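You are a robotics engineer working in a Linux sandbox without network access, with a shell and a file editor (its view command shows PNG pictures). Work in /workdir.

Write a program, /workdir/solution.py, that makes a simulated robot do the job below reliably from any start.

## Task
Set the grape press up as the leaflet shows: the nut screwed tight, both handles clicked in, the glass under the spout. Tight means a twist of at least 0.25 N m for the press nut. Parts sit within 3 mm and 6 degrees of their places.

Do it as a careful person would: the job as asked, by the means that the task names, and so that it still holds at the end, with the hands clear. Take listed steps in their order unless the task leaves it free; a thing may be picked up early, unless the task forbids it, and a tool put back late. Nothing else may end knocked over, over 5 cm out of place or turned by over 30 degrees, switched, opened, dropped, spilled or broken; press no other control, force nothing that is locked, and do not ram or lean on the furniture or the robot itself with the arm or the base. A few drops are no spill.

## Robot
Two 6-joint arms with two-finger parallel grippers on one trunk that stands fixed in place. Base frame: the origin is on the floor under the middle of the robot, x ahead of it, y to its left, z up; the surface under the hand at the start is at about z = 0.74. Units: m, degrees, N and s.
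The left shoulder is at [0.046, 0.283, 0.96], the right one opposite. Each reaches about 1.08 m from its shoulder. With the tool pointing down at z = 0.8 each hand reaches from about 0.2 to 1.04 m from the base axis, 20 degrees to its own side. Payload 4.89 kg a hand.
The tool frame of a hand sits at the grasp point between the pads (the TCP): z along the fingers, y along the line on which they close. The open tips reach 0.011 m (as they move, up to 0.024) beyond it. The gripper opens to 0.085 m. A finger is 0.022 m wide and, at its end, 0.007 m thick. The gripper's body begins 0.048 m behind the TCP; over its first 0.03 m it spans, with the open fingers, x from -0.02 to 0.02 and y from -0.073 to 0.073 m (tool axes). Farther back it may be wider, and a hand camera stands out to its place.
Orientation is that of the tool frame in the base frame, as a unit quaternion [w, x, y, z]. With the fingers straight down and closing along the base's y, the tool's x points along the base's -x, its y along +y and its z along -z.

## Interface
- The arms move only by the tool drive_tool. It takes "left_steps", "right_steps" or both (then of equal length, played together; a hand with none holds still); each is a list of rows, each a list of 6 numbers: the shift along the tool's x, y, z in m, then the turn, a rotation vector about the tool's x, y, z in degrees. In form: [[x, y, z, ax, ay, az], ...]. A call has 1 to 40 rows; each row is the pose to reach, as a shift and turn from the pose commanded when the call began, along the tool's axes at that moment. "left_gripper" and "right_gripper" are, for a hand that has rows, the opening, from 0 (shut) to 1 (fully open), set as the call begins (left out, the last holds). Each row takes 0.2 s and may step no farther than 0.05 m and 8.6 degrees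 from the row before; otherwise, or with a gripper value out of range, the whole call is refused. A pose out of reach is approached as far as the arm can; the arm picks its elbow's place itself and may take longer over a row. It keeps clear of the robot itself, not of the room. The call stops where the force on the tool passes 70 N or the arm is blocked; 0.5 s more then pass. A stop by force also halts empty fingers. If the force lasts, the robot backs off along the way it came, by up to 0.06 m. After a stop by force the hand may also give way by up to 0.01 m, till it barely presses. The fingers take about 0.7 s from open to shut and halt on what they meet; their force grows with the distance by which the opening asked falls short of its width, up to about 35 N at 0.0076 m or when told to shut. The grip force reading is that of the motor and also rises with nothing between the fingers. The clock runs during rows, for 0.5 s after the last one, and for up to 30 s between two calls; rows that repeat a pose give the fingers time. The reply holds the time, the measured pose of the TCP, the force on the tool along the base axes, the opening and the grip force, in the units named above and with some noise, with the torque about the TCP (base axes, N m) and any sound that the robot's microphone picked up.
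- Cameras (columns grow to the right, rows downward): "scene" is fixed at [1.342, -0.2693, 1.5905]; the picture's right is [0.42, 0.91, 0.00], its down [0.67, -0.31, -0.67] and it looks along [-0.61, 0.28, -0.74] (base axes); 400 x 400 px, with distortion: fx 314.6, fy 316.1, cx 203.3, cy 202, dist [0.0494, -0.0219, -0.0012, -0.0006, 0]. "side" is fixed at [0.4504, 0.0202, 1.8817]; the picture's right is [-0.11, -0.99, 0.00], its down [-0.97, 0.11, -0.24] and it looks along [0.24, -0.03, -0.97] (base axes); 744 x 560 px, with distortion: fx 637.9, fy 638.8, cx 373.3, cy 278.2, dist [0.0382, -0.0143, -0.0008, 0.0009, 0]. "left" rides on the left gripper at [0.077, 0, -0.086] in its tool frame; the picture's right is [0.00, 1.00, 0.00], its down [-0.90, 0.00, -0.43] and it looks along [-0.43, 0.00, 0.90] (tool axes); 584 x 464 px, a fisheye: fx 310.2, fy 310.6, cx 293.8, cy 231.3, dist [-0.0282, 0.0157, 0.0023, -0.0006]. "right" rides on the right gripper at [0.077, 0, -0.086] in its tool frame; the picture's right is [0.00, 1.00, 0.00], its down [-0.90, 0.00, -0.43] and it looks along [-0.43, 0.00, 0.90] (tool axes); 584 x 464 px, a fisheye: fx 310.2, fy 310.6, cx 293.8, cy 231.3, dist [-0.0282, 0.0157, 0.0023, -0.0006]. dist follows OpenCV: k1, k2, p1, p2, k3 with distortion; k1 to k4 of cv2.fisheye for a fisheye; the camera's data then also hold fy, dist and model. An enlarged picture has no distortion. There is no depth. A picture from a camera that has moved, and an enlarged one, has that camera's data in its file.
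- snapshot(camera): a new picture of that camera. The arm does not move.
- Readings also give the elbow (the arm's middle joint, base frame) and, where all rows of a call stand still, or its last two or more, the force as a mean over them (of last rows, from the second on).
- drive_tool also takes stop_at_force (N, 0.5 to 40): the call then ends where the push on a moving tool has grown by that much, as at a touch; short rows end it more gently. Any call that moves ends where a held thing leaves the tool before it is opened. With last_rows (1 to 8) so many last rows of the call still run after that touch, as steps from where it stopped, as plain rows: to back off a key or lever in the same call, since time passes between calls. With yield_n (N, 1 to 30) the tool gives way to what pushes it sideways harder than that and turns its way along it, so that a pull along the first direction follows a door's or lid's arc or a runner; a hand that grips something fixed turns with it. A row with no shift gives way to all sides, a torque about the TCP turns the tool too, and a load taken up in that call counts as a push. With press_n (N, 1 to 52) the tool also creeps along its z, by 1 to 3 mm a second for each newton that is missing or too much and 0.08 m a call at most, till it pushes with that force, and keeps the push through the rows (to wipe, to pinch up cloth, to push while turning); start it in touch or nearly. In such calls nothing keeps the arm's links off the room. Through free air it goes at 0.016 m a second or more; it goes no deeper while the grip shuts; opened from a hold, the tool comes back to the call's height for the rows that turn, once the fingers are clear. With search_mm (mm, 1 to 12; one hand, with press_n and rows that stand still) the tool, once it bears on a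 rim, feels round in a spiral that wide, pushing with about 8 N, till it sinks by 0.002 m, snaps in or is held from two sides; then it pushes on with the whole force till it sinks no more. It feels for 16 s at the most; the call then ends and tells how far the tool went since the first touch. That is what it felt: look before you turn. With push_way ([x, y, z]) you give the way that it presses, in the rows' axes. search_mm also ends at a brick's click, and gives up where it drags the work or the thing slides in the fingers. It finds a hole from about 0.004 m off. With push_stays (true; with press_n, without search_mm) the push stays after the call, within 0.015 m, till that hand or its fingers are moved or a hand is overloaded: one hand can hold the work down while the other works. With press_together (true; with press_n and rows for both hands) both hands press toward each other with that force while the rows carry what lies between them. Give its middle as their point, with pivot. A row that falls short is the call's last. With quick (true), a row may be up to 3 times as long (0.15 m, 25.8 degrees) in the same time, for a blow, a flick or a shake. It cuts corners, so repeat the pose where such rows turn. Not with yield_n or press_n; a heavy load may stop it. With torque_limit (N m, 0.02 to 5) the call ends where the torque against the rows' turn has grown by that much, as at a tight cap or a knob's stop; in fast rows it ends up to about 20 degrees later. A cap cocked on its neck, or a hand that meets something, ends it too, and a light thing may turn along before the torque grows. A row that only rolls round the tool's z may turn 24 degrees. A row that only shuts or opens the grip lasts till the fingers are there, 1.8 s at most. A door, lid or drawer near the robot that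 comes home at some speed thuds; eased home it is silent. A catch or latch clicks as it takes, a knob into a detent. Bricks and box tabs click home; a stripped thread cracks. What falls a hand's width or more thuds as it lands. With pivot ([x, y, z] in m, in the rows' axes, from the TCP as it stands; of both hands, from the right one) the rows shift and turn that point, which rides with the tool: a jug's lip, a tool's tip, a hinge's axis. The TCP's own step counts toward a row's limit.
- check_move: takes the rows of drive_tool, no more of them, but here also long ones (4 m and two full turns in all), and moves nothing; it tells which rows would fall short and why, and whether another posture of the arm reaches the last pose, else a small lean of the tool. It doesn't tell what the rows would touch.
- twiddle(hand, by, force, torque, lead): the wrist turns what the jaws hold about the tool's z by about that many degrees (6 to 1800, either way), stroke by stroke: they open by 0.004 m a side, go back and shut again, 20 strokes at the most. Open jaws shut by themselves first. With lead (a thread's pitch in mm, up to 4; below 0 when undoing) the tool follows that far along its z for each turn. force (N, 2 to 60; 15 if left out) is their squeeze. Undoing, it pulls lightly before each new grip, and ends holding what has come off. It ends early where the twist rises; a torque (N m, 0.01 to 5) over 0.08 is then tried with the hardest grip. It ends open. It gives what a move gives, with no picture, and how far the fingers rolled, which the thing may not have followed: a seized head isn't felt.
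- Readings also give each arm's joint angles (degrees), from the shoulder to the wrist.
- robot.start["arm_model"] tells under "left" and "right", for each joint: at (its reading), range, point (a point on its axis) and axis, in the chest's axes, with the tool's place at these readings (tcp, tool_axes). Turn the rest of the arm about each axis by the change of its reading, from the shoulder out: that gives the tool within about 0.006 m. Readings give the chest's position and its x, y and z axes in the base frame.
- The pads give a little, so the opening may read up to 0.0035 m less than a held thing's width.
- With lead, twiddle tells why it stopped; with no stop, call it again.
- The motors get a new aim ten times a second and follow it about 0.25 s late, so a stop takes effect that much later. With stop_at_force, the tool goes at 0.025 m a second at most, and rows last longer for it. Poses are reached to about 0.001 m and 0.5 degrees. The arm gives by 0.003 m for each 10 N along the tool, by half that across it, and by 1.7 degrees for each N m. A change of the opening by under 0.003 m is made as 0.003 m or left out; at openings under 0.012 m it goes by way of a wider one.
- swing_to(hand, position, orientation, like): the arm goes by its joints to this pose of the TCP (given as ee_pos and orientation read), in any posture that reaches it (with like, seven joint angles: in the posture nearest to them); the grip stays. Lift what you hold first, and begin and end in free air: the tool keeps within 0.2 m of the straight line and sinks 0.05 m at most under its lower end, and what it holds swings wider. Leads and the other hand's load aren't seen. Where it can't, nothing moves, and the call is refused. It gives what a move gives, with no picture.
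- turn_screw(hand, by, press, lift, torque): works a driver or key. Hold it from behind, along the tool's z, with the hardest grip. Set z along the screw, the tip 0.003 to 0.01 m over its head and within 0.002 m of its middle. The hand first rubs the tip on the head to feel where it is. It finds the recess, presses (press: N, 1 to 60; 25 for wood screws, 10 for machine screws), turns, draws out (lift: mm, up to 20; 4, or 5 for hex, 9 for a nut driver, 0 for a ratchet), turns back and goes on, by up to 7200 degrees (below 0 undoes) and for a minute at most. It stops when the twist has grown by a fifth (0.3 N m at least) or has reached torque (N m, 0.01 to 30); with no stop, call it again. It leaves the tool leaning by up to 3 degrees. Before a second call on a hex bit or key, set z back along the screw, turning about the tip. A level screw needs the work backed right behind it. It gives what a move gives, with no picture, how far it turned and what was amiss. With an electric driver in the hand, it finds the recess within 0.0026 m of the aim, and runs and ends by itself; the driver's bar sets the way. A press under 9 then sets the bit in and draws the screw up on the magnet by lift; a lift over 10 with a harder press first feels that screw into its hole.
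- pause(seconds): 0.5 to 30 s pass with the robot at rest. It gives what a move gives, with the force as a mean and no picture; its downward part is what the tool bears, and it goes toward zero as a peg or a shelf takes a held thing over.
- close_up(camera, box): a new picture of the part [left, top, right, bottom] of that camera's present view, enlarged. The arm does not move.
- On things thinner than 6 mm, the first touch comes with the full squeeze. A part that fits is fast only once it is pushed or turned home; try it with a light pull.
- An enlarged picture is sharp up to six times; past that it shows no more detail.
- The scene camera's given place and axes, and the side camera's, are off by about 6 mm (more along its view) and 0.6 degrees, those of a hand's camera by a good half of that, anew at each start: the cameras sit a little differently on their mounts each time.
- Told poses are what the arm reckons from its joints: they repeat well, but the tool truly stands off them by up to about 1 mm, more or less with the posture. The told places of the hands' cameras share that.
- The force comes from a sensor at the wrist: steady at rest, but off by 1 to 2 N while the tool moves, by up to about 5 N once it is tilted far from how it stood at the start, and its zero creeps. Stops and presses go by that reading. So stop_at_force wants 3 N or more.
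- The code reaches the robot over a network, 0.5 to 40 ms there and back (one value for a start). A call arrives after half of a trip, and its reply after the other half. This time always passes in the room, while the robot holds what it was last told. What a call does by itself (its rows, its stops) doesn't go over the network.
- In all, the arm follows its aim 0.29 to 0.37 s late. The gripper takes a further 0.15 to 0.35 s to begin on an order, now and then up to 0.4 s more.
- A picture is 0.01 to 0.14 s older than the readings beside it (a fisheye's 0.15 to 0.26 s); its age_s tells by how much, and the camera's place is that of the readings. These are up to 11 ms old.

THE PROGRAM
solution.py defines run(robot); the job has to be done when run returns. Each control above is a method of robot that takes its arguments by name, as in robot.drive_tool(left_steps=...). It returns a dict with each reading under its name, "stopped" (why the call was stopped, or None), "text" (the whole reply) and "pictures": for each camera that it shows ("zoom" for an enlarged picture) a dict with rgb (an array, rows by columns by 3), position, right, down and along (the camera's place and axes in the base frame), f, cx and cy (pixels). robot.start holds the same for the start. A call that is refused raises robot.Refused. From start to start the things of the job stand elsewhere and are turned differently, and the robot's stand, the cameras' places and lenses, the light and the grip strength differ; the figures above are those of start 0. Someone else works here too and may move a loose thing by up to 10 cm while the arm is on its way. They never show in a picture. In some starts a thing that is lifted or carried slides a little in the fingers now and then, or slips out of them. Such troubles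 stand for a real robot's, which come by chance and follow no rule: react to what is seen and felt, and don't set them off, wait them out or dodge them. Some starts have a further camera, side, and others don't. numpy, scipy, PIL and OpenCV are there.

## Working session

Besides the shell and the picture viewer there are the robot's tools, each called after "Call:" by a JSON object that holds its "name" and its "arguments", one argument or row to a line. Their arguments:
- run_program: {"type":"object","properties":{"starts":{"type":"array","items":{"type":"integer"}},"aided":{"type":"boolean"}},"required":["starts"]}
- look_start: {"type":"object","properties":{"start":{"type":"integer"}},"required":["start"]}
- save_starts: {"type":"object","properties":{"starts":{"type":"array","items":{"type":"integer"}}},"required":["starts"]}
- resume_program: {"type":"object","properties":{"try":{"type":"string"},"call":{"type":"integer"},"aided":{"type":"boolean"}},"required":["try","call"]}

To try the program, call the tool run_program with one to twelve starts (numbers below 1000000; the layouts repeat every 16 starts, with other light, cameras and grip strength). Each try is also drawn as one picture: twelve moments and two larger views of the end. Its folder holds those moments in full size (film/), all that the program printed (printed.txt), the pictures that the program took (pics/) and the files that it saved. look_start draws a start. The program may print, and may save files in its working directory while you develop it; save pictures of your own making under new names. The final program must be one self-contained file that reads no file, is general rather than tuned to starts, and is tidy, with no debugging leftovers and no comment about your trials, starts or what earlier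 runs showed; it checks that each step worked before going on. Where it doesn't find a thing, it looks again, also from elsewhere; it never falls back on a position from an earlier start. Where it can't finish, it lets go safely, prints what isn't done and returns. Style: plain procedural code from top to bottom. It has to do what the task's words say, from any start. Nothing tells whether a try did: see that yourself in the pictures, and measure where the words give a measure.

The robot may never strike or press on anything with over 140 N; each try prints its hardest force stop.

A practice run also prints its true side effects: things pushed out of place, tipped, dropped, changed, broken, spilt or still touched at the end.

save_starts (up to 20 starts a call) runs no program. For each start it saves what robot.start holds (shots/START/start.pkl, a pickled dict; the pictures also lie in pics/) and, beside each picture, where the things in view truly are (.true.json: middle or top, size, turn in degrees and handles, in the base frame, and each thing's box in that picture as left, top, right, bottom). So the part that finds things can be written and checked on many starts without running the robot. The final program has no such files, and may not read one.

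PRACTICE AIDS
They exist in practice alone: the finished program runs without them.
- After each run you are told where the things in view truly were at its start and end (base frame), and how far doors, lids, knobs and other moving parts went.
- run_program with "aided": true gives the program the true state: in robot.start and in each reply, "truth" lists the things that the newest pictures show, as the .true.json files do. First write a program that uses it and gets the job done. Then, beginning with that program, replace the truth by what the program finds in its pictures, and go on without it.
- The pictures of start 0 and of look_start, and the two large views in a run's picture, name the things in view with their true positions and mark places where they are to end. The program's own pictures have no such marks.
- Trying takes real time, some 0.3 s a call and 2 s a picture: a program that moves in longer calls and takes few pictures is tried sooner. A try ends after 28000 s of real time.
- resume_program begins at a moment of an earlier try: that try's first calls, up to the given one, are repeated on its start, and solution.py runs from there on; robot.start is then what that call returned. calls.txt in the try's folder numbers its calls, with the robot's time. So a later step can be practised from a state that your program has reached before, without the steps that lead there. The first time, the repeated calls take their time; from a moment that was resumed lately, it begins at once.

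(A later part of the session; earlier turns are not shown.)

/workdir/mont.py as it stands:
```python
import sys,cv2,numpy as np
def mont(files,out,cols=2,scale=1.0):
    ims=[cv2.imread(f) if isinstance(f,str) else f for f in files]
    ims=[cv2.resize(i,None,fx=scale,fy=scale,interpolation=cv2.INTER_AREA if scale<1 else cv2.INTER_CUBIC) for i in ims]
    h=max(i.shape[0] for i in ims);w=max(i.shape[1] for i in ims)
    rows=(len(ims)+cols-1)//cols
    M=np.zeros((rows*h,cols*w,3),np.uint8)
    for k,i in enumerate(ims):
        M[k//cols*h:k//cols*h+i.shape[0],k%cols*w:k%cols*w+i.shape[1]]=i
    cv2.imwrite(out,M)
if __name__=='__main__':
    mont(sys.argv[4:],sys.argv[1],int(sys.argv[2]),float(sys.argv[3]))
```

```bash
cd /workdir && cat src/70_hold*
```

```text
# ---------------------------------------------------------------- planning grips

TAKING_SPARE = 0.012
LEAVING_SPARE = 0.008
BACK = shift(z=-0.045)
LIFT = 0.05


def merit(arm, poses, opening, things):
    """How well the hand fits at these poses: by its least room, its ease and its roll. None if it doesn't."""
    stances = [posture(arm, pose) for pose in poses]
    ease, free = min(stance.ease for stance in stances), 0.006
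    for pose in poses if ease > 0.05 else ():
        free = room(arm, pose, hand_at(opening).skin, things, free)
        if free < 0.0008:
            return None
    return -0.004 / free + 2 * min(ease, 0.6) - abs(stances[0].roll) / 300 if ease > 0.05 else None


def levelling(tool, width):
    """A small turn about the finger tips that brings the line on which they close nearer to level."""
    angle = np.clip(np.degrees(np.arctan(-tool[2, 1] / tool[2, 2])), -15, 15)
    return shift(z=tip_reach(width) - 0.005) @ spin(x=angle) @ shift(z=0.005 - tip_reach(width))


def holds(arm, part, pose, grips, spare, offsets=(LIFT * UP,), askew=False):
    """The grips with which the hand fits round the part at this pose and at these offsets from it, each with
    its merit and the fingers' opening, for each of the poses that are the same to the part; the best first.
    With askew, the fingers may come at a leaning part a little askew and turn it into line as they close."""
    things, found = obstacles(arm, part), []
    if len(part.kind.alike) > 2 and angle_between(pose[:3, 2], UP) > 2:
        level = unit(np.cross(UP, pose[:3, 2]))
        pose = frame(pose[:3, 3], np.array([np.cross(level, pose[:3, 2]), level, pose[:3, 2]]).T)
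    for grip, alike in product(grips, part.kind.alike):
        square = pose @ alike @ grip.pose
        ways = [(np.eye(4), spare, 0, things), (np.eye(4), spare / 2, 2, things)] if square[2, 2] < -0.2 else []
        if ways and askew and 0.12 < abs(square[2, 1]) < 0.6:
            ways.append((levelling(square, grip.width), spare, 3, things + [part]))
        for skew, gap, fine, around in ways:
            tool = square @ skew
            poses = [tool, tool @ shift(z=-0.02), tool @ BACK] + [shift(*offset) @ tool for offset in offsets]
            worth = merit(arm, poses, grip.width + gap, around)
            if worth is not None:
                worth -= fine + grip.cost + 3 * part.tried.count(grip)
                found.append(Record(grip=grip, pose=pose @ alike, skew=skew, opening=grip.width + gap, merit=worth))
                break
    return sorted(found, key=lambda hold: -hold.merit)


def ways_to_take(arm, part):
    return holds(arm, part, part.pose, part.kind.grips, TAKING_SPARE, askew=True)


def before(hold):
    """The tool's pose from which the fingers advance to a hold."""
    return hold.pose @ hold.grip.pose @ hold.skew @ BACK


def fingertip_poses(arm, point, away, offsets, things):
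    """Poses that lay the tips of the shut fingers on a point from above, if need be slanting in the level
    direction away, and that are free at these offsets too; the best first."""
    found = []
    for slant, roll in product((0, 12, 24, 36), range(-120, 121, 20)):
        way = unit(np.tan(np.radians(slant)) * unit(away) - UP)
        tool = rolled(arm, point - way * tip_reach(0), way, roll)
        worth = merit(arm, [shift(*offset) @ tool for offset in [0.002 * UP, *offsets]], 0, things)
        if worth is not None:
            found.append((worth - slant / 12, tool))
    return [tool for _, tool in sorted(found, key=lambda pair: -pair[0])]


def best_per_grip(found):
    return {hold.grip: hold for hold in found[::-1]}


def plans_between(starts, ends):
    """Pairs of holds with the same grip, the best first."""
    ends = best_per_grip(ends)
    plans = [(start, ends[start.grip]) for start in starts if start.grip in ends]
    return sorted(plans, key=lambda plan: -plan[0].merit - plan[1].merit)


def standing_things(arm, part):
    return [thing for thing in obstacles(arm, part) if thing.model not in (TABLE, BOARD)]


def free_spots(arm, part):
    """The freest spots of the arm's parts board."""
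    job, things = arm.job, standing_things(arm, part)
    boards = [board for board in job.boards if board.pose is not None and (board.pose - job.press.pose)[1, 3] * arm.side > 0]
    spots = [apply(board.pose, (x, y, BOARD_HEIGHT)) for board in boards
             for x in np.linspace(-0.085, 0.085, 5) for y in np.linspace(-0.07, 0.07, 5)]
    return sorted(spots, key=lambda spot: -clearance(spot + np.outer((0.01, 0.05, 0.1), UP), things, 0.13))[:4]


def free_places(arm, part):
    """Poses in which the part could be put down on the freest spots."""
    things, poses = standing_things(arm, part), []
    for spot, yaw in product(free_spots(arm, part), range(0, 360, 45)):
        axes = turn((0, 0, yaw)) @ turn((*part.kind.rests[0][:2], 0))
        pose = frame(spot - axes @ part.model.middle * (1, 1, 0) - (part.model.corners @ axes[2]).min() * UP, axes)
        if clearance(apply(pose, part.model.skin), things, 0.011) > 0.01:
            poses.append(pose)
    return poses


def plans_aside(arm, part, starts, ends=None):
    """Plans that put the part on the board; if ends are given, so that it can be taken there for one of them."""
    choices = []
    for pose in free_places(arm, part):
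        plans = plans_between(starts, holds(arm, part, pose, best_per_grip(starts), LEAVING_SPARE))
        onward = plans
        if plans and ends:
            onward = plans_between(holds(arm, part, pose, best_per_grip(ends), TAKING_SPARE), ends)
        if onward:
            choices.append((sum(hold.merit for hold in plans[0] + onward[0]), plans))
        if len(choices) == 6:
            break
    return max(choices, key=lambda choice: choice[0], default=(0, []))[1]


def hands_apart(first, second):
    """Whether two hands, each a tool's pose and an opening, can come and go without touching."""
    hands = [Record(model=hand_at(first[1]), pose=first[0] @ shift(z=-way)) for way in (0, 0.02, 0.045)]
    return all(clearance(apply(second[0] @ shift(z=-way), hand_at(second[1]).skin), hands, 0.004) > 0.003
               for way in (0, 0.02, 0.045))


def meetings(giver, part, given, wanted):
    """Poses of a part in the air at which both arms can hold it, at these poses in its frame; the best first."""
    job, taker = giver.job, other_arm(giver)
    across = unit(given[:3, 2] - wanted[:3, 2])
    normal = unit(np.cross(across, given[:3, 2] + wanted[:3, 2] - 0.25 * given[:3, 0] - 0.15 * wanted[:3, 0]))
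    level = np.array([-giver.side * Y, -UP, giver.side * X]).T @ np.array([across, np.cross(normal, across), normal])
    choices = []
    for x, y, z, yaw, lean in product((0.55, 0.67), (0.28, -0.28), (0.2, 0.27, 0.34), range(-60, 61, 20), (0, 25, 50, -25)):
        axes = turn((0, 0, yaw)) @ turn((0, -lean, 0)) @ level
        pose = frame((x, job.press.pose[1, 3] + y, TABLE_HEIGHT + z) - axes @ part.model.middle, axes)
        tools = ((giver, pose @ given), (taker, pose @ wanted), (giver, pose @ given @ BACK), (taker, pose @ wanted @ BACK))
        ease = min(posture(arm, tool).ease for arm, tool in tools)
        if ease > 0.2 and all(tool[2, 2] < 0.2 for _, tool in tools):
            choices.append((min(ease, 0.7) - 3 * z - abs(lean) / 250 - max(tool[2, 2] for _, tool in tools) / 2, pose))
    things = obstacles(giver, part)[:-1]
    free = (pose for _, pose in sorted(choices, key=lambda choice: -choice[0])
            if link_room(posture(giver, pose @ given), posture(taker, pose @ wanted)) > 0.03
            and all(stance_room(posture(arm, tool), tool, hand_at(FULLY_OPEN).skin[::3], things, 0.04) > 0.03
                    for arm, tool in ((giver, pose @ given), (taker, pose @ wanted))))
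    return list(islice(free, 3))


def plans_across(giver, part, starts, ends):
    """Plans by which the other arm gets the part from the giver's hand, held as one of the ends needs it."""
    plans = []
    pairs = product(best_per_grip(starts).values(), best_per_grip(ends).values(), part.kind.alike)
    for start, end, alike in sorted(pairs, key=lambda pair: -pair[0].merit - pair[1].merit):
        given, wanted = start.grip.pose, alike @ end.grip.pose
        opening = end.grip.width + TAKING_SPARE
        if angle_between(given[:3, 2], wanted[:3, 2]) > 60 and hands_apart((given, start.opening), (wanted, opening)):
            for pose in meetings(giver, part, given, wanted):
                plans.append((start, end, pose, changed(end, pose=pose @ alike, opening=opening)))
        if len(plans) > 8:
            break
    return plans


# ---------------------------------------------------------------- taking and putting down

def let_go(arm, opening):
    """Open the fingers and draw them back."""
    arm.held = None
    drive(arm, [arm.aim] * 3, opening)
    glide(arm, straight(arm.aim, arm.aim @ BACK, 0.015))


def seize(arm, part, hold, views=()):
    """Look at the part once more from close by, and close the fingers on it."""
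    grip, part.pose = hold.grip, hold.pose
    part.tried.append(grip)
    print("hold", round(hold.merit, 2), round(grip.cost, 2), round(hold.opening - grip.width, 3), turn_vector(hold.skew[:3, :3]).round()[0], grip.pose[:3].round(3).tolist())
    go_to(arm, before(hold), hold.opening)
    last = [look(arm, centre_of(part), part.model.radius + 0.01)]
    spread = (5, 5, 5, 5, 5, 5) if views else (0.7, 0.7, 0.7, 1, 1, 1)
    views = screened(arm.job, [*views, *last, *last], part)
    pose = fit_pose(views, part.model, part.pose, 0.002, spread)
    borne = support(views[-1:], part.model, pose, slack=2.5)
    print("before taking", step_text(pose, part.pose), round(borne, 2))
    if borne < 0.7 * part.kind.least:
        lose(part)
        raise RuntimeError(f"the {part.kind.name} has moved")
    if len(part.kind.alike) > 2:
        pose[:3, :3] = swing(part.pose[:3, 2], pose[:3, 2]) @ part.pose[:3, :3]
    part.pose = grounded(arm.job, part, pose)
    goal = part.pose @ grip.pose @ hold.skew
    blocked = feel(arm, goal, 5, 0.004) and np.linalg.norm((arm.aim - goal)[:3, 3]) > 0.003
    short = (inverse(arm.aim) @ goal)[2, 3]
    if not blocked:
        drive(arm, [arm.aim] * 4, 0)
    print("grip", arm.opening, round(short * 1000, 1), reading(arm, "gripper_force"), reading(arm, "wrist_force"))
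    if blocked or not -0.004 < arm.opening - grip.width < 0.003:
        let_go(arm, hold.opening)
        raise RuntimeError(f"the fingers didn't get round the {part.kind.name}")
    arm.held, arm.grip, arm.grasp = part, grip, shift(z=short) @ inverse(grip.pose)
    part.tried.remove(grip)


def set_down(arm):
    """Lower the held part as it hangs until it touches, and let it go."""
    part = arm.held
    feel(arm, raised(arm.aim, TABLE_HEIGHT + 0.02 - arm.aim[2, 3]), 3, 0.003)
    let_go(arm, arm.opening + LEAVING_SPARE)
    lose(part)


def take(arm, part, plans, views):
    """Seize the part and lift it, by the first plan to which there is a way; returns that plan."""
    plan = next((plan for plan in plans[:8] if route(arm, before(plan[0]), plan[0].opening)), plans[0])
    seize(arm, part, plan[0], views)
    part.source = centre_of(part)
    if feel(arm, raised(arm.aim, LIFT), 12, 0.005) or not check_hold(arm):
        part.tried.append(arm.grip)
        set_down(arm)
        raise RuntimeError(f"the {part.kind.name} doesn't lift well")
    return plan


def check_hold(arm):
    """See how the held part sits in the fingers, and whether it has slid; returns whether it could be made out."""
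    part, start, borne = arm.held, arm.grasp, 0
    view = look(arm, centre_of(part), part.model.radius + 0.01)
    own = [changed(view, camera=arm.mount @ arm.correction, screens=hand_at(arm.opening).screens)]
    text = []
    for span in (0.3, 4, 10):
        grasp = fit_pose(own, part.model, start, max(span, 1.5) * MM, (span, 0.3, span, 0.3, 2 * span, 1))
        better = support(own, part.model, grasp, slack=2.5)
        text += [step_text(grasp, start), round(better, 2)]
        if better > max(1.5 * borne, 0.65 * part.kind.least):
            arm.grasp, borne = grasp, better
            text.append("SLID" * (span > 1))
        if borne > 0.6:
            break
    print("in hand", *text)
    part.pose = view.tool @ arm.grasp
    return borne > 0


def put_down(arm, pose, opening):
    """Put the held part down at this pose."""
    part = arm.held
    go_to(arm, raised(pose, LIFT) @ inverse(arm.grasp))
    check_hold(arm)
    glide(arm, straight(arm.aim, raised(pose, LIFT) @ inverse(arm.grasp), 0.01))
    if not feel(arm, raised(pose, 0.01) @ inverse(arm.grasp), 5, 0.004):
        feel(arm, raised(arm.aim, -0.03), 3, 0.001)
    let_go(arm, opening)
    print("put down", part.kind.name, show(part.pose))


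def put_aside(arm):
    """Put the held part on a free spot of the board: in its usual way of lying if that can be done, else as it hangs."""
    part = arm.held
    if check_hold(arm):
        if plans := plans_aside(arm, part, [Record(grip=changed(arm.grip, pose=inverse(arm.grasp)), merit=0)]):
            return put_down(arm, plans[0][1].pose, arm.grip.width + LEAVING_SPARE)
    travel(arm, raised(arm.aim, LIFT))
    for spot in [*free_spots(arm, part), part.source]:
        if travel(arm, rolled(arm, np.r_[spot[:2], arm.aim[2, 3]], -UP, posture(arm, arm.aim).roll)):
            return set_down(arm)
    raise RuntimeError(f"there is no place for the {part.kind.name}")


def clear_away(job, part):
    """Take a part off the press and put it on a board."""
    for arm in sorted(job.arms, key=lambda arm: np.linalg.norm(centre_of(part) - arm.base)):
        park(other_arm(arm))
        if plans := plans_aside(arm, part, ways_to_take(arm, part)):
            part.seat = None
            end = take(arm, part, plans, ())[1]
            return put_down(arm, end.pose, end.opening)
    raise RuntimeError(f"the {part.kind.name} can't be taken off the press")


def hand_over(giver, part, plans, views):
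    """Take the part with one arm and pass it to the other; returns the hold that it is to end in."""
    taker, start = other_arm(giver), take(giver, part, plans, views)[0]
    for _, end, pose, hold in [plan for plan in plans if plan[0] is start]:
        if travel(giver, pose @ inverse(giver.grasp)) and route(taker, before(hold), hold.opening) and check_hold(giver):
            seize(taker, part, changed(hold, pose=part.pose @ inverse(pose) @ hold.pose))
            let_go(giver, start.opening)
            park(giver)
            return end
    part.tried.append(start.grip)
    raise RuntimeError(f"the hands can't meet to turn the {part.kind.name} over")


def drag(arm, part):
    """Lay the finger tips on a part that the fingers don't fit round, and draw it into the open."""
    things, skin, centre = obstacles(arm, part), apply(part.pose, part.model.skin), centre_of(part)
    top = np.r_[centre[:2], skin[np.linalg.norm((skin - centre)[:, :2], axis=1) < 0.012, 2].max()]
    inward = unit(np.r_[arm.job.press.pose[:2, 3] + (0, 0.28 * arm.side), centre[2]] - centre)
    standing = standing_things(arm, part)
    ways = [turn((0, 0, angle)) @ (0.045 * X) for angle in range(0, 360, 30)]
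    for way in sorted(ways, key=lambda way: -clearance(top + way + np.outer((0.03, 0.1), UP), standing, 0.1) - 0.3 * way @ inward):
        tools = fingertip_poses(arm, top, -way, [0.03 * UP, way], things)
        if tools and all(clearance(skin + share * way + 3 * MM * UP, things, MM) > 0 for share in (0.3, 0.6, 1)):
            print("drag", part.kind.name, way.round(3), show(tools[0]))
            go_to(arm, raised(tools[0], 0.03), 0)
            if feel(arm, raised(tools[0], -0.008), 3):
                press_down(arm, straight(arm.aim, shift(*way) @ arm.aim, 0.003), 4)
            glide(arm, straight(arm.aim, raised(arm.aim, 0.03), 0.01))
            return lose(part)


def fetch(job, seat):
    """Take a part for this seat; if need be, put it down elsewhere first or pass it from hand to hand.
    Returns the arm that has it and the hold that it is to end in."""
    offsets = seat.way @ job.press.pose[:3, :3].T
    for _ in range(4):
        part, near, views = locate(job, seat.kind)
        starts, ends = {}, {}
        for arm in (near, other_arm(near)):
            park(other_arm(arm))
            ends[arm] = holds(arm, part, job.press.pose @ goal_of(job, seat), part.kind.grips, LEAVING_SPARE, offsets)
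            starts[arm] = ways_to_take(arm, part)
            print("holds", arm.name, len(starts[arm]), len(ends[arm]))
            if plans := plans_between(starts[arm], ends[arm]):
                return arm, take(arm, part, plans, views)[1]
        for arm in starts:
            if plans := ends[arm] and plans_aside(arm, part, starts[arm], ends[arm]):
                park(other_arm(arm))
                end = take(arm, part, plans, views)[1]
                put_down(arm, end.pose, end.opening)
                break
            if plans := plans_across(arm, part, starts[arm], ends[other_arm(arm)]):
                park(other_arm(arm))
                return other_arm(arm), hand_over(arm, part, plans, views)
        else:
            if None in part.tried and any(ends.values()):
                park(other_arm(near))
                drag(near, part)
            part.tried.append(None)
    raise RuntimeError(f"there is no way to hold the {seat.kind.name}")


# ---------------------------------------------------------------- mounting

PROBES = np.array([(0, 0), (1, 0), (-1, 0), (0, 1), (0, -1), (2, 0), (-2, 0), (1, 1), (-1, -1), (1, -1), (-1, 1)]) * 1.1 * MM


def seat_tool(arm, goal, offset=(0, 0, 0)):
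    """The tool's pose with the held part at goal, shifted by offset; both in the press's frame."""
    return arm.job.press.pose @ shift(*offset) @ goal @ inverse(arm.grasp)


def height_over(arm, goal):
    return (on_press(arm.job, arm.held) - goal)[2, 3]


def check_seat(arm, goal):
    """Look at the held part, then at the press round goal; returns whether the press could be made out."""
    job = arm.job
    if not check_hold(arm):
        raise RuntimeError(f"the {arm.held.kind.name} doesn't sit well in the fingers")
    view = look(arm, apply(job.press.pose, goal[:3, 3] * (0.7, 0.7, 0.8)), 0.1)
    return refit_press(job, [view], 0.003, [part for part in job.parts if part.seat])


def bring(arm, seat, goal):
    """Carry the held part along the seat's way in, looking at both ends of it; returns whether that way was free."""
    go_to(arm, seat_tool(arm, goal, seat.way[0]))
    if not check_seat(arm, goal):
        sight_press(arm)
        go_to(arm, seat_tool(arm, goal, seat.way[0]))
        check_hold(arm)
    if any(feel(arm, seat_tool(arm, goal, offset), 6, 0.006) for offset in seat.way[1:]):
        return False
    check_seat(arm, goal)
    return not feel(arm, seat_tool(arm, goal, seat.way[-1]), 6)


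def settle(arm, seat, goal):
    """Lower the held part into its seat; where it lands on a rim, lift it and try a little to the side.
    Returns whether it is in."""
    for number, probe in enumerate(PROBES):
        tool = seat_tool(arm, goal @ shift(*probe), seat.way[-1] * (1, 1, 0))
        if number:
            glide(arm, [raised(arm.aim, 3 * MM), raised(tool, height_over(arm, goal) + 3 * MM)])
        feel(arm, raised(tool, -seat.slack), 4, 0.001)
        print("touch", round(height_over(arm, goal) * 1000, 1), reading(arm, "wrist_force"))
        if height_over(arm, goal) < seat.slack:
            return True
    return False


def slide_in(arm, goal):
    """Slide the held part, which stands on the press's base, to its goal."""
    glide(arm, [raised(arm.aim, MM)])
    feel(arm, raised(seat_tool(arm, goal), height_over(arm, goal)), 3, 0.001)
    feel(arm, raised(arm.aim, -3 * MM), 3, 0.001)
    print("slid", show(on_press(arm.job, arm.held)), reading(arm, "wrist_force"))


def mount(job, seat):
    """Fetch a part and set it in its seat; returns the arm that did."""
    arm, hold = fetch(job, seat)
    part, goal = arm.held, inverse(job.press.pose) @ hold.pose
    for _ in range(2):
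        if bring(arm, seat, goal) and settle(arm, seat, goal):
            if seat.way[-1][0]:
                slide_in(arm, goal)
            let_go(arm, hold.opening)
            part.seat, part.fast, part.proven, part.tried = seat, False, False, []
            return arm
        glide(arm, straight(arm.aim, raised(arm.aim, max(seat.way[-1][2] - height_over(arm, goal), 0.005)), 0.005))
    part.tried.append(hold.grip)
    raise RuntimeError(f"the {part.kind.name} doesn't go in")
```

```bash
cd /workdir && cat src/80_steps*
```

```text
# ---------------------------------------------------------------- checking the work

def occupant(job, seat):
    return next((part for part in job.parts if part.seat is seat), None)


def layer(job, number):
    return [seat for seat in job.seats if seat.layer == number]


def column(job, number):
    """The seats of a layer; in the stack, with all those beneath it."""
    return [seat for seat in job.seats if seat.layer == number or 0 < seat.layer < number <= NUT_LAYER]


def upright(pose, place):
    """The upright pose over a place, with this pose's height and heading."""
    return frame((*place[:2], pose[2, 3]), turn((0, 0, heading(pose[:3, 0]))))


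def place_of(job, seat):
    """Where a seat is on the press; those of the handles go with the nut."""
    if seat.kind is HANDLE_KIND:
        return upright(on_press(job, job.nut), (0, 0)) @ seat.pose
    return seat.pose


def goal_of(job, seat):
    """Where a part is best brought: a block goes with the layer that its notches are to straddle."""
    if seat.kind is not BLOCK_KIND:
        return place_of(job, seat)
    drift = np.mean([(on_press(job, occupant(job, lower)) - lower.pose)[:3, 3] for lower in layer(job, seat.layer - 1)], 0)
    return seat.pose @ shift(drift @ seat.pose[:3, 0])


def sits_well(job, part):
    """Whether a part is near its place; the first tries at a seat are held to a closer measure."""
    seat, pose = part.seat, on_press(job, part)
    place = place_of(job, seat)
    gap = apply(pose, part.model.middle) - apply(place, part.model.middle)
    gap[2] -= np.clip(gap[2], -seat.travel, 0)
    angle = angle_between(pose[:3, 2], UP)
    if part.kind in (GRATE_KIND, HALF_KIND, BLOCK_KIND):
        angle = min(np.degrees(np.linalg.norm(difference(pose @ alike, place)[3:])) for alike in part.kind.alike)
    print("SITS", part.kind.name, (gap * 1000).round(1), round(angle, 1))
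    strictness = 0.75 if seat.misses < 2 and not part.proven else 1
    return np.linalg.norm(gap) < 3 * MM * strictness and angle < 6 * strictness


def inspect(arm, seats):
    """Look at the parts in these seats; those that aren't in place count as loose again. Returns whether all are."""
    job = arm.job
    parts = [occupant(job, seat) for seat in seats if occupant(job, seat)]
    covered = [part for part in parts if part.kind is HALF_KIND and part.proven and len(parts) > 4]
    headings = [spin(z=angle) for angle in range(12, 180, 12)]
    for count in (2, 4) if parts else ():
        views = close_views(arm, parts[-1], (30, 45), count, 0.085)
        refit_press(job, views, 0.002)
        seen = [part for part in parts[::-1]
                if refit(job, views, part, headings if part is job.nut else () if part.proven else part.kind.twins)]
        good = [part for part in parts if (sits_well(job, part) if part in seen else part in covered)]
        if good == parts:
            break
    for part in parts:
        part.proven = part in good
        if not part.proven:
            print("The", part.kind.name, "isn't in its place.")
            part.seat.misses += 1
            part.seat = None
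            if part not in seen:
                lose(part)
    return all(part.seat for part in parts)


def audit(arm):
    """Check the press and what is mounted on it, but for a stack that the nut has closed."""
    job = arm.job
    sight_press(arm)
    for number in (HANDLE_LAYER if job.closed else NUT_LAYER, 0, HANDLE_LAYER + 1):
        inspect(arm, column(job, number))
    search_press(arm)


# ---------------------------------------------------------------- the nut and the handles

THREAD_PITCH = 0.0017
NUT_HOME = 0.2037
NUT_TORQUE = 0.42


def twist(arm, angle, **options):
    """Turn the tool and the nut clockwise about the spindle; returns whether that was stopped."""
    start, axis, nut = arm.aim, arm.job.press.pose, arm.job.nut
    count = int(angle / 6) + 1
    poses = [axis @ spin(z=-angle * (k + 1) / count) @ inverse(axis) @ start for k in range(count)]
    stopped = drive(arm, poses + poses[-1:] * 2, **options)
    turned = (heading(start[:3, 1]) - heading(arm.aim[:3, 1]) + 90) % 360 - 90
    nut.pose = nut.pose @ spin(z=-turned)
    nut.pose[2, 3] = max(nut.pose[2, 3] - THREAD_PITCH * turned / 360, axis[2, 3] + NUT_HOME)
    return stopped is not None


def grip_nut(arm):
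    """Grip the nut's hub with the wrist wound back; returns what the torque reads with free fingers."""
    job, grip = arm.job, NUT_KIND.grips[0]
    job.nut.pose = upright(job.nut.pose, job.press.pose[:3, 3])
    tool = min((job.nut.pose @ alike @ grip.pose for alike in NUT_KIND.alike),
               key=lambda tool: abs(posture(arm, tool).roll + 75))
    go_to(arm, raised(tool, 0.03), grip.width + TAKING_SPARE)
    if feel(arm, tool, 6, 0.004) and (arm.aim - tool)[2, 3] > 0.004:
        raise RuntimeError("the fingers didn't get round the nut")
    zero = reading(arm, "torque")[2]
    drive(arm, [arm.aim] * 4, 0)
    return zero


def tighten(arm, nut):
    """Screw the nut down stroke by stroke, and turn on in small steps until it takes the full twist."""
    arm.job.closed = True
    for _ in range(24):
        zero, felt = grip_nut(arm), 0
        stopped = twist(arm, min(180, 160 - posture(arm, arm.aim).roll), press_n=3, torque_limit=0.15)
        print("stroke", arm.opening, round(posture(arm, arm.aim).roll), show(on_press(arm.job, nut)), reading(arm, "torque"), reading(arm, "wrist_force"))
        for _ in range(15 if stopped else 0):
            if felt > NUT_TORQUE or posture(arm, arm.aim).roll > 165:
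                break
            twist(arm, 4)
            felt = reading(arm, "torque")[2] - zero
            print("fine", round(felt, 2), reading(arm, "wrist_force"))
        drive(arm, [arm.aim] * 3, arm.opening + TAKING_SPARE)
        glide(arm, straight(arm.aim, raised(arm.aim, 0.03), 0.015))
        if felt > NUT_TORQUE:
            break
    if not inspect(arm, [nut.seat]) or felt < NUT_TORQUE or on_press(arm.job, nut)[2, 3] > NUT_HOME + 2.5 * MM:
        raise RuntimeError("the nut isn't tight")


def click(arm, handle):
    """Press the handle home with the tips of the shut fingers."""
    job = arm.job
    top = apply(job.press.pose @ place_of(job, handle.seat), (0, 0, HANDLE.corners[:, 2].max()))
    tools = fingertip_poses(arm, top, (top - arm.base) * (1, 1, 0), [0.03 * UP], obstacles(arm, handle))
    if not tools:
        raise RuntimeError("the handle is out of reach")
    tool = tools[0]
    go_to(arm, raised(tool, 0.03), 0)
    if not feel(arm, raised(tool, -0.004), 4, 0.002):
        raise RuntimeError("the handle isn't to be felt")
    print("top", ((arm.aim - tool)[:3, 3] * 1000).round(1))
    for force in (20, 27, 34):
        press_down(arm, [arm.aim] * 6, force)
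        print("push", force, ((arm.aim - tool)[:3, 3] * 1000).round(1), reading(arm, "wrist_force"))
        if snapped := "snap" in job.reply["text"]:
            break
    sunk = (arm.aim - tool)[2, 3] < 0.5 * MM
    glide(arm, straight(arm.aim, raised(tool, 0.04), 0.01))
    if not (inspect(arm, layer(job, HANDLE_LAYER)) and (snapped or sunk)):
        raise RuntimeError("the handle hasn't clicked in")


# ---------------------------------------------------------------- the job

NUT_LAYER = 5
HANDLE_LAYER = 6


def make_seat(number, kind, place, yaw, way, slack=3, travel=0, fasten=None):
    """A place for a part, and the offsets by which the part gets there, in the press's frame (mm).
    It may come to rest within slack of that height, and goes down by travel as it is fastened."""
    return Record(layer=number, kind=kind, pose=frame(np.array(place) * MM, turn((0, 0, yaw))), way=np.array(way) * MM,
                  slack=slack * MM, travel=travel * MM, fasten=fasten, misses=0)


def leaflet_steps():
    """The seats in the leaflet's order."""
    return [make_seat(0, GRATE_KIND, (92.5, 0, 78.3), 0, [(25, 0, 155), (5, 0, 60), (0, 0, 23)], 6),
            *[make_seat(1, HALF_KIND, (0, 0, 130), 90 - 90 * side,
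                        [(0, 14 * side, 110), (0, 14 * side, 30), (0, 0, 22)], 4) for side in BOTH],
            *[make_seat(2, BLOCK_KIND, (27 * side, 0, 162), 90, [(0, 0, 80), (0, 0, 12)]) for side in BOTH],
            *[make_seat(3, BLOCK_KIND, (0, 27 * side, 174.2), 0, [(0, 0, 68), (0, 0, 12)]) for side in BOTH],
            make_seat(4, PLATE_KIND, (0, 0, 183.6), 0, [(0, 0, 70), (0, 0, 48)]),
            make_seat(5, NUT_KIND, (0, 0, 214), 0, [(0, 0, 40), (0, 0, 18)], 4, 11, tighten),
            *[make_seat(6, HANDLE_KIND, (48 * side, 0, 37), 0, [(0, 0, 45), (0, 0, 19)], 4, 1, click) for side in BOTH],
            make_seat(7, GLASS_KIND, (133, 0, 14), 0, [(22, 0, 60), (12, 0, 6)])]


def make_thing(kind):
    """A thing whose place isn't known yet. A part has a seat once it is mounted, is proven once it has been
    seen there, and is fast once it is screwed down or clicked in."""
    return Record(kind=kind, model=kind.model, pose=None, last_seen=None, source=None, tried=[],
                  seat=None, proven=False, fast=False)


def make_job(robot):
    job = Record(robot=robot, reply=robot.start, seats=leaflet_steps(), doubts=[], surveyed=False, closed=False)
    job.press, job.leaflet, *job.boards = map(make_thing, (PRESS_KIND, LEAFLET_KIND, BOARD_KIND, BOARD_KIND))
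    job.fixtures = [make_thing(kind) for kind in (HOLDER_KIND, STAND_KIND, STAND_KIND)]
    job.parts = [make_thing(kind) for kind in PART_KINDS for _ in range(kind.count)]
    table = Record(kind=None, model=TABLE, pose=shift(z=TABLE_HEIGHT))
    job.things = [table, job.press, job.leaflet, *job.boards, *job.fixtures, *job.parts]
    job.grate, job.nut, job.holder = (next(thing for thing in job.things if thing.kind is kind)
                                      for kind in (GRATE_KIND, NUT_KIND, HOLDER_KIND))
    job.arms = [make_arm(job, name) for name in ("left", "right")]
    return job


def get_bearings(job):
    """Calibrate the cameras and find everything on the table."""
    for arm in job.arms:
        arm.correction = np.eye(4)
        park(arm)
    find_press(job.arms[0])
    surveys = {arm: [] for arm in job.arms}
    for places in (NEAR_PLACES, ALL_PLACES):
        for arm in job.arms:
            surveys[arm] += survey(arm, places)
            park(arm)
        views = sum(surveys.values(), [])
        if find_leaflet(job, views):
            break
    for arm in job.arms:
        calibrate(arm)
        park(arm)
        for view in surveys[arm]:
            view.camera = view.camera @ arm.correction
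    find_leaflet(job, views)
    find_parts(job, views, SEARCH_ORDER[:5])
    find_boards(job, views)
    find_parts(job, views)
    job.grate.pose = job.holder.pose
    if any(part.pose is None for part in job.parts):
        search_table(job)
    job.surveyed = True


def open_seats(job):
    """The seats whose parts are missing or not yet fastened."""
    return [seat for seat in job.seats if not occupant(job, seat) or seat.fasten and not occupant(job, seat).fast]


def working_arm(job):
    """The arm that is nearer to the press; the other one is sent out of its way."""
    arm = min(job.arms, key=lambda arm: np.linalg.norm((arm.aim - job.press.pose)[:2, 3]))
    park(other_arm(arm))
    return arm


def in_the_way(job, seat):
    """The parts that have to come off the press before this seat is filled, the topmost first."""
    parts = [part for part in job.parts if part.pose is not None and lies_on_press(job, part)
             and (not part.seat or 0 < seat.layer < part.seat.layer)]
    if [part.kind for part in parts] == [seat.kind] and not parts[0].seat:
        return []
    return sorted(parts, key=lambda part: -centre_of(part)[2])


def fill(job, seat):
    """Do the next thing that this seat needs."""
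    part = occupant(job, seat)
    if part:
        arm = min(job.arms, key=lambda arm: np.linalg.norm(centre_of(part) - arm.base))
        park(other_arm(arm))
        seat.fasten(arm, part)
        part.fast = True
    elif cover := in_the_way(job, seat):
        clear_away(job, cover[0])
    elif not inspect(mount(job, seat), column(job, seat.layer)):
        raise RuntimeError("a part has to be set again")


def recover(job):
    """After a setback: empty the hands and, if one of them was at the press, check what stands there."""
    arm = working_arm(job)
    at_press = np.linalg.norm((arm.aim - job.press.pose)[:2, 3]) < 0.2
    for each in job.arms:
        if each.held:
            put_aside(each)
    for seat, part in product(open_seats(job)[:1], job.parts):
        place = job.press.pose @ place_of(job, seat)
        if (part.kind is seat.kind and part.pose is None and part.last_seen is not None and not occupant(job, seat)
                and np.linalg.norm((part.last_seen - place[:3, 3])[:2]) < 0.05):
            part.pose, part.seat, part.proven, part.fast = place, seat, False, False
    if at_press:
        audit(arm)


def withdraw(job):
    """Put down what is still held and take the hands away."""
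    for arm in job.arms:
        try:
            if arm.held:
                set_down(arm)
            park(arm)
        except (RuntimeError, job.robot.Refused) as setback:
            print("Setback:", setback)


def work(job):
    setbacks, shaken, checked = Counter(), False, False
    while max(setbacks.values(), default=0) < 8 and not checked:
        try:
            if not job.surveyed:
                get_bearings(job)
                freeze(job, "bearings")
            elif shaken:
                recover(job)
            elif open_seats(job):
                fill(job, open_seats(job)[0])
                freeze(job, "open%d" % len(open_seats(job)))
            else:
                audit(working_arm(job))
                checked = not open_seats(job)
            shaken = False
        except (RuntimeError, job.robot.Refused) as setback:
            print("Setback:", setback)
            setbacks[len(open_seats(job))] += 1
            shaken = True
            freeze(job, "setback%d" % setbacks.total())
    withdraw(job)
    for seat in open_seats(job):
        print("Not done: the", seat.kind.name, "isn't in its place.")
```

```bash
cd /workdir && cat x_dev.py x_s1.py x_s5.py d13.py off.py lg.py build.py; ls runs; df -h . | tail -1; nproc; free -g
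```

```text
import pickle, base64, zlib, time, traceback, io, types
np.set_printoptions(suppress=True, linewidth=200)
def show(pose): return '%s yaw %.1f tilt %.1f' % (np.round(pose[:3, 3] * 1000, 1), heading(pose[:3, 0]), angle_between(pose[:3, 2], UP))
def step_text(a, b): return '[%s]' % ' '.join('%.1f' % v for v in difference(a, b) * [1000, 1000, 1000, 57, 57, 57])
ALL_KINDS = {k.name: k for k in (PRESS_KIND, LEAFLET_KIND, BOARD_KIND) + SEARCH_ORDER}
DEV = Record(cap=1000, calls=0, pics=[], states={}, last_truth=None, t0=time.time())

say = print
LOG = open('log.txt', 'w')
def print(*a): say(*a, file=LOG, flush=True)

class Proxy:
    def __init__(self, robot):
        self.real = robot; self.start = robot.start; self.Refused = robot.Refused
    def __getattr__(self, name):
        def call(**k):
            if DEV.calls > DEV.cap: raise ValueError('call cap')
            r = getattr(self.real, name)(**k); DEV.calls += 1
            extra = [l for l in r['text'].split('\n') if not l.startswith(('left_', 'right_', 'chest', 'time', 'truth', 'stopped')) and 'joints allow' not in l]
            if name == 'close_up':
                DEV.last_truth = r.get('truth')
            elif r.get('stopped') and 'as was asked' not in r['stopped'] or extra:
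                print('   [%d %s: %s | %s]' % (DEV.calls, name, (r.get('stopped') or '').split('; the commanded')[0], extra))
            return r
        return call

plain_view = make_view
def make_view(picture):
    v = plain_view(picture); v.rgb = picture['rgb']; return v

plain_look = look
def look(arm, *a):
    v = plain_look(arm, *a); job = arm.job
    DEV.pics.append(dict(call=DEV.calls, jpg=cv2.imencode('.jpg', vars(v).pop('rgb'), [cv2.IMWRITE_JPEG_QUALITY, 98, cv2.IMWRITE_JPEG_SAMPLING_FACTOR, cv2.IMWRITE_JPEG_SAMPLING_FACTOR_444])[1], camera=v.camera, f=v.f, centre=v.centre, tool=v.tool, hand=arm.name, mount=arm.mount,
                         opening=arm.opening, truth=DEV.last_truth, held=arm.held.kind.name if arm.held else None, grasp=arm.grasp,
                         things=[(t.kind.name, t.pose) for t in job.things if t.kind and t.pose is not None]))
    note = ''
    if arm.held and DEV.last_truth:
        pose = v.tool @ arm.grasp; c = apply(pose, arm.held.model.middle)
        t = min(DEV.last_truth, key=lambda t: np.linalg.norm(c - t['centre']))
        note = 'TRUE held off (tool axes) %s tilt %s (thought %.0f)' % (((t['centre'] - c) @ v.tool[:3, :3] * 1000).round(1), t['tilt'], angle_between(pose[:3, 2], UP))
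    print('   (pic %d call %d t=%.0f)' % (len(DEV.pics) - 1, DEV.calls, job.reply['time']), note)
    return v

def registry():
    reg = {n: v for n, v in globals().items() if n.isupper() and n != 'DEV' and isinstance(v, Record) or isinstance(v, types.FunctionType)}
    reg['Record'] = Record
    for k in PART_KINDS: reg.update({'%s/%d' % (k.name, i): g for i, g in enumerate(k.grips)})
    return reg

def freeze(job, label):
    names = {id(v): n for n, v in registry().items()}; names[id(job.robot)] = 'robot'
    f = io.BytesIO(); p = pickle.Pickler(f); p.persistent_id = lambda o: names.get(id(o))
    reply, job.reply = job.reply, {k: v for k, v in job.reply.items() if k not in ('pictures', 'truth')}
    p.dump(job); job.reply = reply
    while label in DEV.states: label += 'x'
    DEV.states[label] = dict(calls=DEV.calls, job=f.getvalue()); print('== STATE', label, 'call', DEV.calls, 't', job.reply['time'], 'real', round(time.time() - DEV.t0), 'cpu', round(time.process_time()))
    pickle.dump(DEV.states, open('states.pkl', 'wb'))

def thaw(robot, st):
    reg = registry(); reg['robot'] = robot
    u = pickle.Unpickler(io.BytesIO(st['job'])); u.persistent_load = reg.__getitem__
    DEV.calls = st['calls']
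    return u.load()

def run(robot):
    robot = Proxy(robot)
    try:
        job = thaw(robot, pickle.loads(zlib.decompress(base64.b64decode(STATE)))) if STATE else make_job(robot)
        script(job)
        say('open', len(open_seats(job)))
    except Exception:
        print(traceback.format_exc()); say(traceback.format_exc()[-120:]); freeze(job, 'crash')
    finally:
        pickle.dump(DEV.pics, open('pics.pkl', 'wb'))
def final_truth(job):
    pic = job.robot.start['pictures']['scene']; h, w = pic['rgb'].shape[:2]
    T = job.robot.close_up(camera='scene', box=[0, 0, w - 1, h - 1]).get('truth')
    if not T: return
    press = [t for t in T if t['name'] == 'grape press'][0]
    believed = job.press.pose; c = apply(believed, (0.035, 0, 0))
    print('FINAL press believed-true', ((c - press['centre'])[:2] * 1000).round(1), round((heading(believed[:3, 0]) - press['yaw'] + 180) % 360 - 180, 1))
    for t in sorted(T, key=lambda t: t['centre'][2]):
        if t is not press and 'board' != t['name'][-5:] or 'half' in t['name']:
            print('FINAL %-18s' % t['name'], (apply(inverse(believed), t['centre']) * 1000).round(1), 'yaw', round((t['yaw'] - heading(believed[:3, 0]) + 180) % 360 - 180), 'tilt', t['tilt'])

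def script(job):
    work(job)
    final_truth(job)
# stress test: the harness lets parts fall over the press on purpose, to practise the recovery
DROPS = {}
plain_bring = bring
def bring(arm, seat, goal):
    job, part = arm.job, arm.held
    number = job.seats.index(seat)
    seed = int(abs(job.robot.start['left_ee_pos'][0]) * 1e4 + abs(job.robot.start['right_ee_pos'][1]) * 1e4) * 100 + number
    chance = np.random.default_rng(seed)
    if number in DROPS or chance.random() > 0.3:
        return plain_bring(arm, seat, goal)
    DROPS[number] = 1
    go_to(arm, seat_tool(arm, goal, seat.way[0]))
    if chance.random() < 0.5:
        share = chance.random()
        feel(arm, seat_tool(arm, goal, seat.way[0] * share + seat.way[1] * (1 - share)), 6, 0.006)
    else:
        travel(arm, shift(0, arm.side * chance.uniform(0, 0.07), 0.01) @ arm.aim)
    print('HARNESS drops', part.kind.name, show(on_press(job, part)))
    arm.held = None
    drive(arm, [arm.aim] * 6, arm.opening + 0.01)
    lose(part)
    raise RuntimeError('harness drop')
DEV.cap = 1200
import resource,time
from off import *
import pv
def mem(l): print('MEM',l,resource.getrusage(0).ru_maxrss//1024,round(time.process_time(),1))
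mem('import')
run_=sys.argv[1];job=state(run_,'bearings');P=pv.pics(run_)[:60];mem('pics')
def V(p):
    v=make_view(dict(rgb=cv2.imdecode(p['jpg'],1),right=p['camera'][:3,0],down=p['camera'][:3,1],along=p['camera'][:3,2],position=p['camera'][:3,3],f=p['f'],cx=p['centre'][0],cy=p['centre'][1]))
    a=job.arms[p['hand']=='right'];v.camera=p['tool']@a.mount@a.correction
    v.screens=apply(p['tool'],gripper(round(p['opening']/MM)).screens);return v
views=[V(p) for p in P[1:13]];mem('views')
for t in job.parts+job.fixtures+job.boards: t.pose=None
find_leaflet(job,views);mem('leaflet')
find_parts(job, views, SEARCH_ORDER[:5]);mem('parts')
find_boards(job, views);mem('boards')
find_parts(job, views);mem('parts')
import sys,pickle,time,glob
for f in sorted(glob.glob('/workdir/src/*.py')): exec(compile(open(f).read(),f,'exec'))
exec(open('/workdir/x_dev.py').read().replace("open('log.txt', 'w')","sys.stdout"))
def state(run,label): return thaw(Record(start=None),pickle.load(open(f'/workdir/runs/{run}/states.pkl','rb'))[label])
import sys,re
for r in sys.argv[1:]:
    L=open(f'runs/{r}/log.txt').read().split('\n');print('=====',r)
    pic=''
    for l in L:
        m=re.match(r'   \(pic (\d+)',l)
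        if m: pic=m.group(1)
        if l.startswith(('Setback','The ','Not done','Traceback','put down','search','HARNESS','found on')) or 'SLID' in l or 'Error' in l or 'heard' in l and 'snap' not in l: print(pic,l[:170])
    print(([l for l in L if l.startswith('== STATE')] or ['no state'])[-1])
"""build.py [tail files] [run_dir:label]"""
import sys,glob,pickle,zlib,base64
s=''.join(open(f).read().rstrip('\n')+'\n\n\n' for f in sorted(glob.glob('/workdir/src/*.py')))
state=None
for f in sys.argv[1:]:
    if ':' in f:
        d,l=f.split(':');st=pickle.load(open(f'/workdir/runs/{d}/states.pkl','rb'))[l];print('resume at call',st['calls'])
        state=base64.b64encode(zlib.compress(pickle.dumps(st))).decode()
    else: s+=open(f).read().rstrip('\n')+'\n\n\n'
if len(sys.argv)>1: s+='STATE = %r\n'%state
open('/workdir/solution.py','w').write(s.rstrip('\n')+'\n')
002_start0
003_start0
004_start0
005_start0
006_start0
007_start0
008_start0
008_start6
009_start0
009_start1
009_start2
009_start3
009_start4
009_start5
009_start6
009_start7
010_start10
010_start11
010_start12
010_start13
010_start14
010_start15
010_start8
010_start9
011_start0
011_start1
011_start2
011_start6
012_start0
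013_start0
014_start0
015_start0
016_start0
016_start1
016_start2
016_start3
017_start0
018_start0
019_start16
019_start17
019_start18
019_start19
019_start20
019_start21
019_start22
019_start23
020_start24
020_start25
020_start26
020_start27
020_start28
020_start29
021_start0
022_start0
023_start34
023_start35
023_start36
023_start37
023_start38
023_start39
023_start41
023_start43
023_start45
023_start46
023_start47
023_start48
024_start50
024_start51
024_start52
024_start54
024_start55
024_start56
024_start57
024_start61
/dev/vda        252G  8.8G   73G  11% /
2
               total        used        free      shared  buff/cache   available
Mem:               3           0           3           0           0           3
Swap:              0           0           0
```

```bash
cd /workdir && grep -H "found leaflet" runs/02[0-4]*/log.txt runs/019*/log.txt | sed 's/runs.//' | head -100; ls runs/024_start57; cat dev.py | head -60
```

```text
020_start24/log.txt:found leaflet [929.9 221.1 739.5] yaw -2.5 tilt 0.1 0.57
020_start24/log.txt:found leaflet [930.7 230.1 739. ] yaw -4.2 tilt 0.2 0.48
020_start25/log.txt:found leaflet [863.9 -28.  738.5] yaw 0.5 tilt 0.1 0.48
020_start25/log.txt:found leaflet [862.5 -28.4 739.5] yaw -0.2 tilt 0.1 0.48
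020_start26/log.txt:found leaflet [931.9 134.7 737.8] yaw -3.2 tilt 0.1 0.63
020_start26/log.txt:found leaflet [932.2 137.7 739.5] yaw -2.1 tilt 0.1 0.69
020_start27/log.txt:found leaflet [833.1 248.2 736.1] yaw 7.7 tilt 0.2 0.66
020_start27/log.txt:found leaflet [834.7 248.1 740.5] yaw 7.6 tilt 0.1 0.75
020_start28/log.txt:found leaflet [920.9  55.1 738.5] yaw -8.0 tilt 0.1 0.71
020_start28/log.txt:found leaflet [928.7  62.9 738.7] yaw -8.6 tilt 0.2 0.45
020_start29/log.txt:found leaflet [842.3 469.5 738.9] yaw -5.7 tilt 0.0 0.41
020_start29/log.txt:found leaflet [841.  469.4 739.7] yaw -3.3 tilt 0.1 0.51
023_start34/log.txt:found leaflet [887.8 242.5 739.1] yaw -1.1 tilt 0.1 0.43
023_start34/log.txt:found leaflet [886.2 242.9 739.4] yaw -1.3 tilt 0.2 0.48
023_start35/log.txt:found leaflet [819.4 302.3 738.3] yaw -0.5 tilt 0.2 0.62
023_start35/log.txt:found leaflet [819.8 296.9 740.2] yaw -1.0 tilt 0.2 0.75
023_start36/log.txt:found leaflet [968.6 101.4 738.9] yaw 1.6 tilt 0.0 0.5
023_start36/log.txt:found leaflet [972.   88.7 739.1] yaw 1.8 tilt 0.0 0.67
023_start37/log.txt:found leaflet [926.2 126.9 738.8] yaw -1.3 tilt 0.1 0.59
023_start37/log.txt:found leaflet [927.6 124.5 740.7] yaw -1.4 tilt 0.0 0.83
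023_start38/log.txt:found leaflet [932.9 414.8 738.9] yaw -3.8 tilt 0.0 0.44
023_start38/log.txt:found leaflet [925.3 283.  739.5] yaw -3.6 tilt 0.0 0.76
023_start39/log.txt:found leaflet [998.3 309.8 738.5] yaw -8.4 tilt 0.1 0.67
023_start39/log.txt:found leaflet [989.3 153.5 739. ] yaw -8.8 tilt 0.0 0.68
023_start41/log.txt:found leaflet [867.7  90.9 739. ] yaw -0.0 tilt 0.1 0.5
023_start41/log.txt:found leaflet [862.7 -28.5 739.4] yaw 0.1 tilt 0.1 0.49
023_start43/log.txt:found leaflet [840.  247.  737.6] yaw 5.7 tilt 0.0 0.54
023_start43/log.txt:found leaflet [834.5 247.9 740.3] yaw 7.6 tilt 0.1 0.75
023_start45/log.txt:found leaflet [831.3 314.2 737.9] yaw -4.2 tilt 0.1 0.55
023_start45/log.txt:found leaflet [831.9 308.6 739.9] yaw -3.2 tilt 0.1 0.73
023_start46/log.txt:found leaflet [870.7  50.9 739. ] yaw 0.4 tilt 0.1 0.75
023_start46/log.txt:found leaflet [873.5  49.1 739.2] yaw 0.8 tilt 0.1 0.72
023_start47/log.txt:found leaflet [825.1  70.4 738.9] yaw 3.3 tilt 0.1 0.4
023_start47/log.txt:found leaflet [824.3  70.7 739.5] yaw 3.3 tilt 0.1 0.4
023_start47/log.txt:found leaflet [828.5  77.7 740.3] yaw 2.5 tilt 0.1 0.49
023_start48/log.txt:found leaflet [981.  214.2 739. ] yaw -5.1 tilt 0.0 0.51
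023_start48/log.txt:found leaflet [981.4 210.1 739.6] yaw -4.4 tilt 0.0 0.75
024_start50/log.txt:found leaflet [887.2 241.3 739.1] yaw -1.1 tilt 0.1 0.72
024_start50/log.txt:found leaflet [888.3 238.7 740. ] yaw -0.3 tilt 0.1 0.78
024_start51/log.txt:found leaflet [818.9 293.5 739.4] yaw -1.5 tilt 0.2 0.76
024_start51/log.txt:found leaflet [819.4 295.1 740.6] yaw -1.3 tilt 0.2 0.68
024_start52/log.txt:found leaflet [968.9  78.8 739.8] yaw 1.6 tilt 0.1 0.53
024_start52/log.txt:found leaflet [972.5  98.5 738.6] yaw 1.5 tilt 0.0 0.47
024_start54/log.txt:found leaflet [923.  286.8 737.6] yaw -3.6 tilt 0.0 0.62
024_start54/log.txt:found leaflet [926.  282.5 740.4] yaw -3.9 tilt 0.0 0.78
024_start55/log.txt:found leaflet [997.  282.6 739. ] yaw -8.1 tilt 0.0 0.71
024_start55/log.txt:found leaflet [999.7 282.1 739. ] yaw -8.8 tilt 0.0 0.77
024_start56/log.txt:found leaflet [927.7 223.8 738. ] yaw -3.8 tilt 0.1 0.65
024_start56/log.txt:found leaflet [929.2 222.7 740.1] yaw -4.0 tilt 0.0 0.78
024_start57/log.txt:found leaflet [949.9 115.3 739.1] yaw -0.5 tilt 0.0 0.54
024_start57/log.txt:found leaflet [862.  -27.7 739.4] yaw -0.1 tilt 0.1 0.47
024_start61/log.txt:found leaflet [834.4 312.3 738.3] yaw -5.1 tilt 0.2 0.57
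024_start61/log.txt:found leaflet [832.1 308.1 740.1] yaw -3.4 tilt 0.1 0.72
019_start16/log.txt:found leaflet [('[982.5 210.8 739.6] yaw -4.6 tilt 0.2', 0.81)]
019_start16/log.txt:found leaflet [('[980.9 211.1 740. ] yaw -4.5 tilt 0.1', 0.8)]
019_start17/log.txt:found leaflet [('[916.2 163.3 740.1] yaw 0.7 tilt 0.2', 0.71)]
019_start17/log.txt:found leaflet [('[916.7 324.6 740.1] yaw 1.1 tilt 0.1', 0.44)]
019_start18/log.txt:found leaflet [('[887.2 231.6 739.4] yaw -0.7 tilt 0.1', 0.42)]
019_start18/log.txt:found leaflet [('[888.8 397.2 739.4] yaw -0.2 tilt 0.0', 0.45)]
019_start19/log.txt:found leaflet [('[1014.8  305.7  739.4] yaw -1.5 tilt 0.1', 0.59)]
019_start19/log.txt:found leaflet [('[819.  296.1 740.4] yaw -1.0 tilt 0.1', 0.73)]
019_start20/log.txt:found leaflet [('[973.1  83.1 738.9] yaw 1.8 tilt 0.0', 0.64)]
019_start20/log.txt:found leaflet [('[972.6  99.  739.1] yaw 1.8 tilt 0.0', 0.48)]
019_start21/log.txt:found leaflet [('[927.9  12.  738.6] yaw -0.9 tilt 0.1', 0.52)]
019_start21/log.txt:found leaflet [('[927.  123.3 740.1] yaw -1.3 tilt 0.1', 0.83)]
019_start22/log.txt:found leaflet [('[931.7 294.6 738.9] yaw -5.6 tilt 0.1', 0.48)]
019_start22/log.txt:found leaflet [('[927.7 293.8 739.9] yaw -3.6 tilt 0.1', 0.43)]
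019_start23/log.txt:found leaflet [('[979.7 149.2 739.6] yaw -9.2 tilt 0.1', 0.72)]
019_start23/log.txt:found leaflet [('[980.3 149.5 739.8] yaw -8.7 tilt 0.1', 0.86)]
calls.txt
film
film.png
log.txt
pics
pics.pkl
printed.txt
solution.py
states.pkl
import glob,pickle,sys,time
for f in sorted(glob.glob('/workdir/src/*.py')): exec(compile(open(f).read(),f,'exec'))
from mont import mont
plain_view = make_view
def make_view(picture):
    v = plain_view(picture); v.rgb = picture['rgb']; return v
def overlay(view,items,flip=True,label='',count=900,scale=1):
    im=cv2.cvtColor(np.clip(view.rgb,0,255).astype(np.uint8),cv2.COLOR_RGB2BGR)
    if scale!=1: im=cv2.resize(im,None,fx=scale,fy=scale,interpolation=cv2.INTER_CUBIC if scale>1 else cv2.INTER_AREA)
    cols=[(0,255,0),(255,0,0),(255,0,255),(255,255,0),(0,0,255),(0,255,255)]
    for k,(m,pose) in enumerate(items):
        try: pts,d=edge_points(view,m,pose,count)
        except Exception as e: continue
        for u in (project(view,apply(pose,pts))+0.5)*scale-0.5:
            x,y=int(round(u[0])),int(round(u[1])); im[y:y+1,x:x+1]=cols[k%6]
            if scale>=1: im[y:y+2,x:x+2]=cols[k%6]
    if flip: im=im[::-1,::-1].copy()
    cv2.putText(im,label,(5,20),0,0.6,(0,255,0),2)
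    return im
def show(pose): return '%s yaw %.2f tilt %.2f'%(np.round(pose[:3,3]*1000,1),heading(pose[:3,0]),angle_between(pose[:3,2],UP))
```

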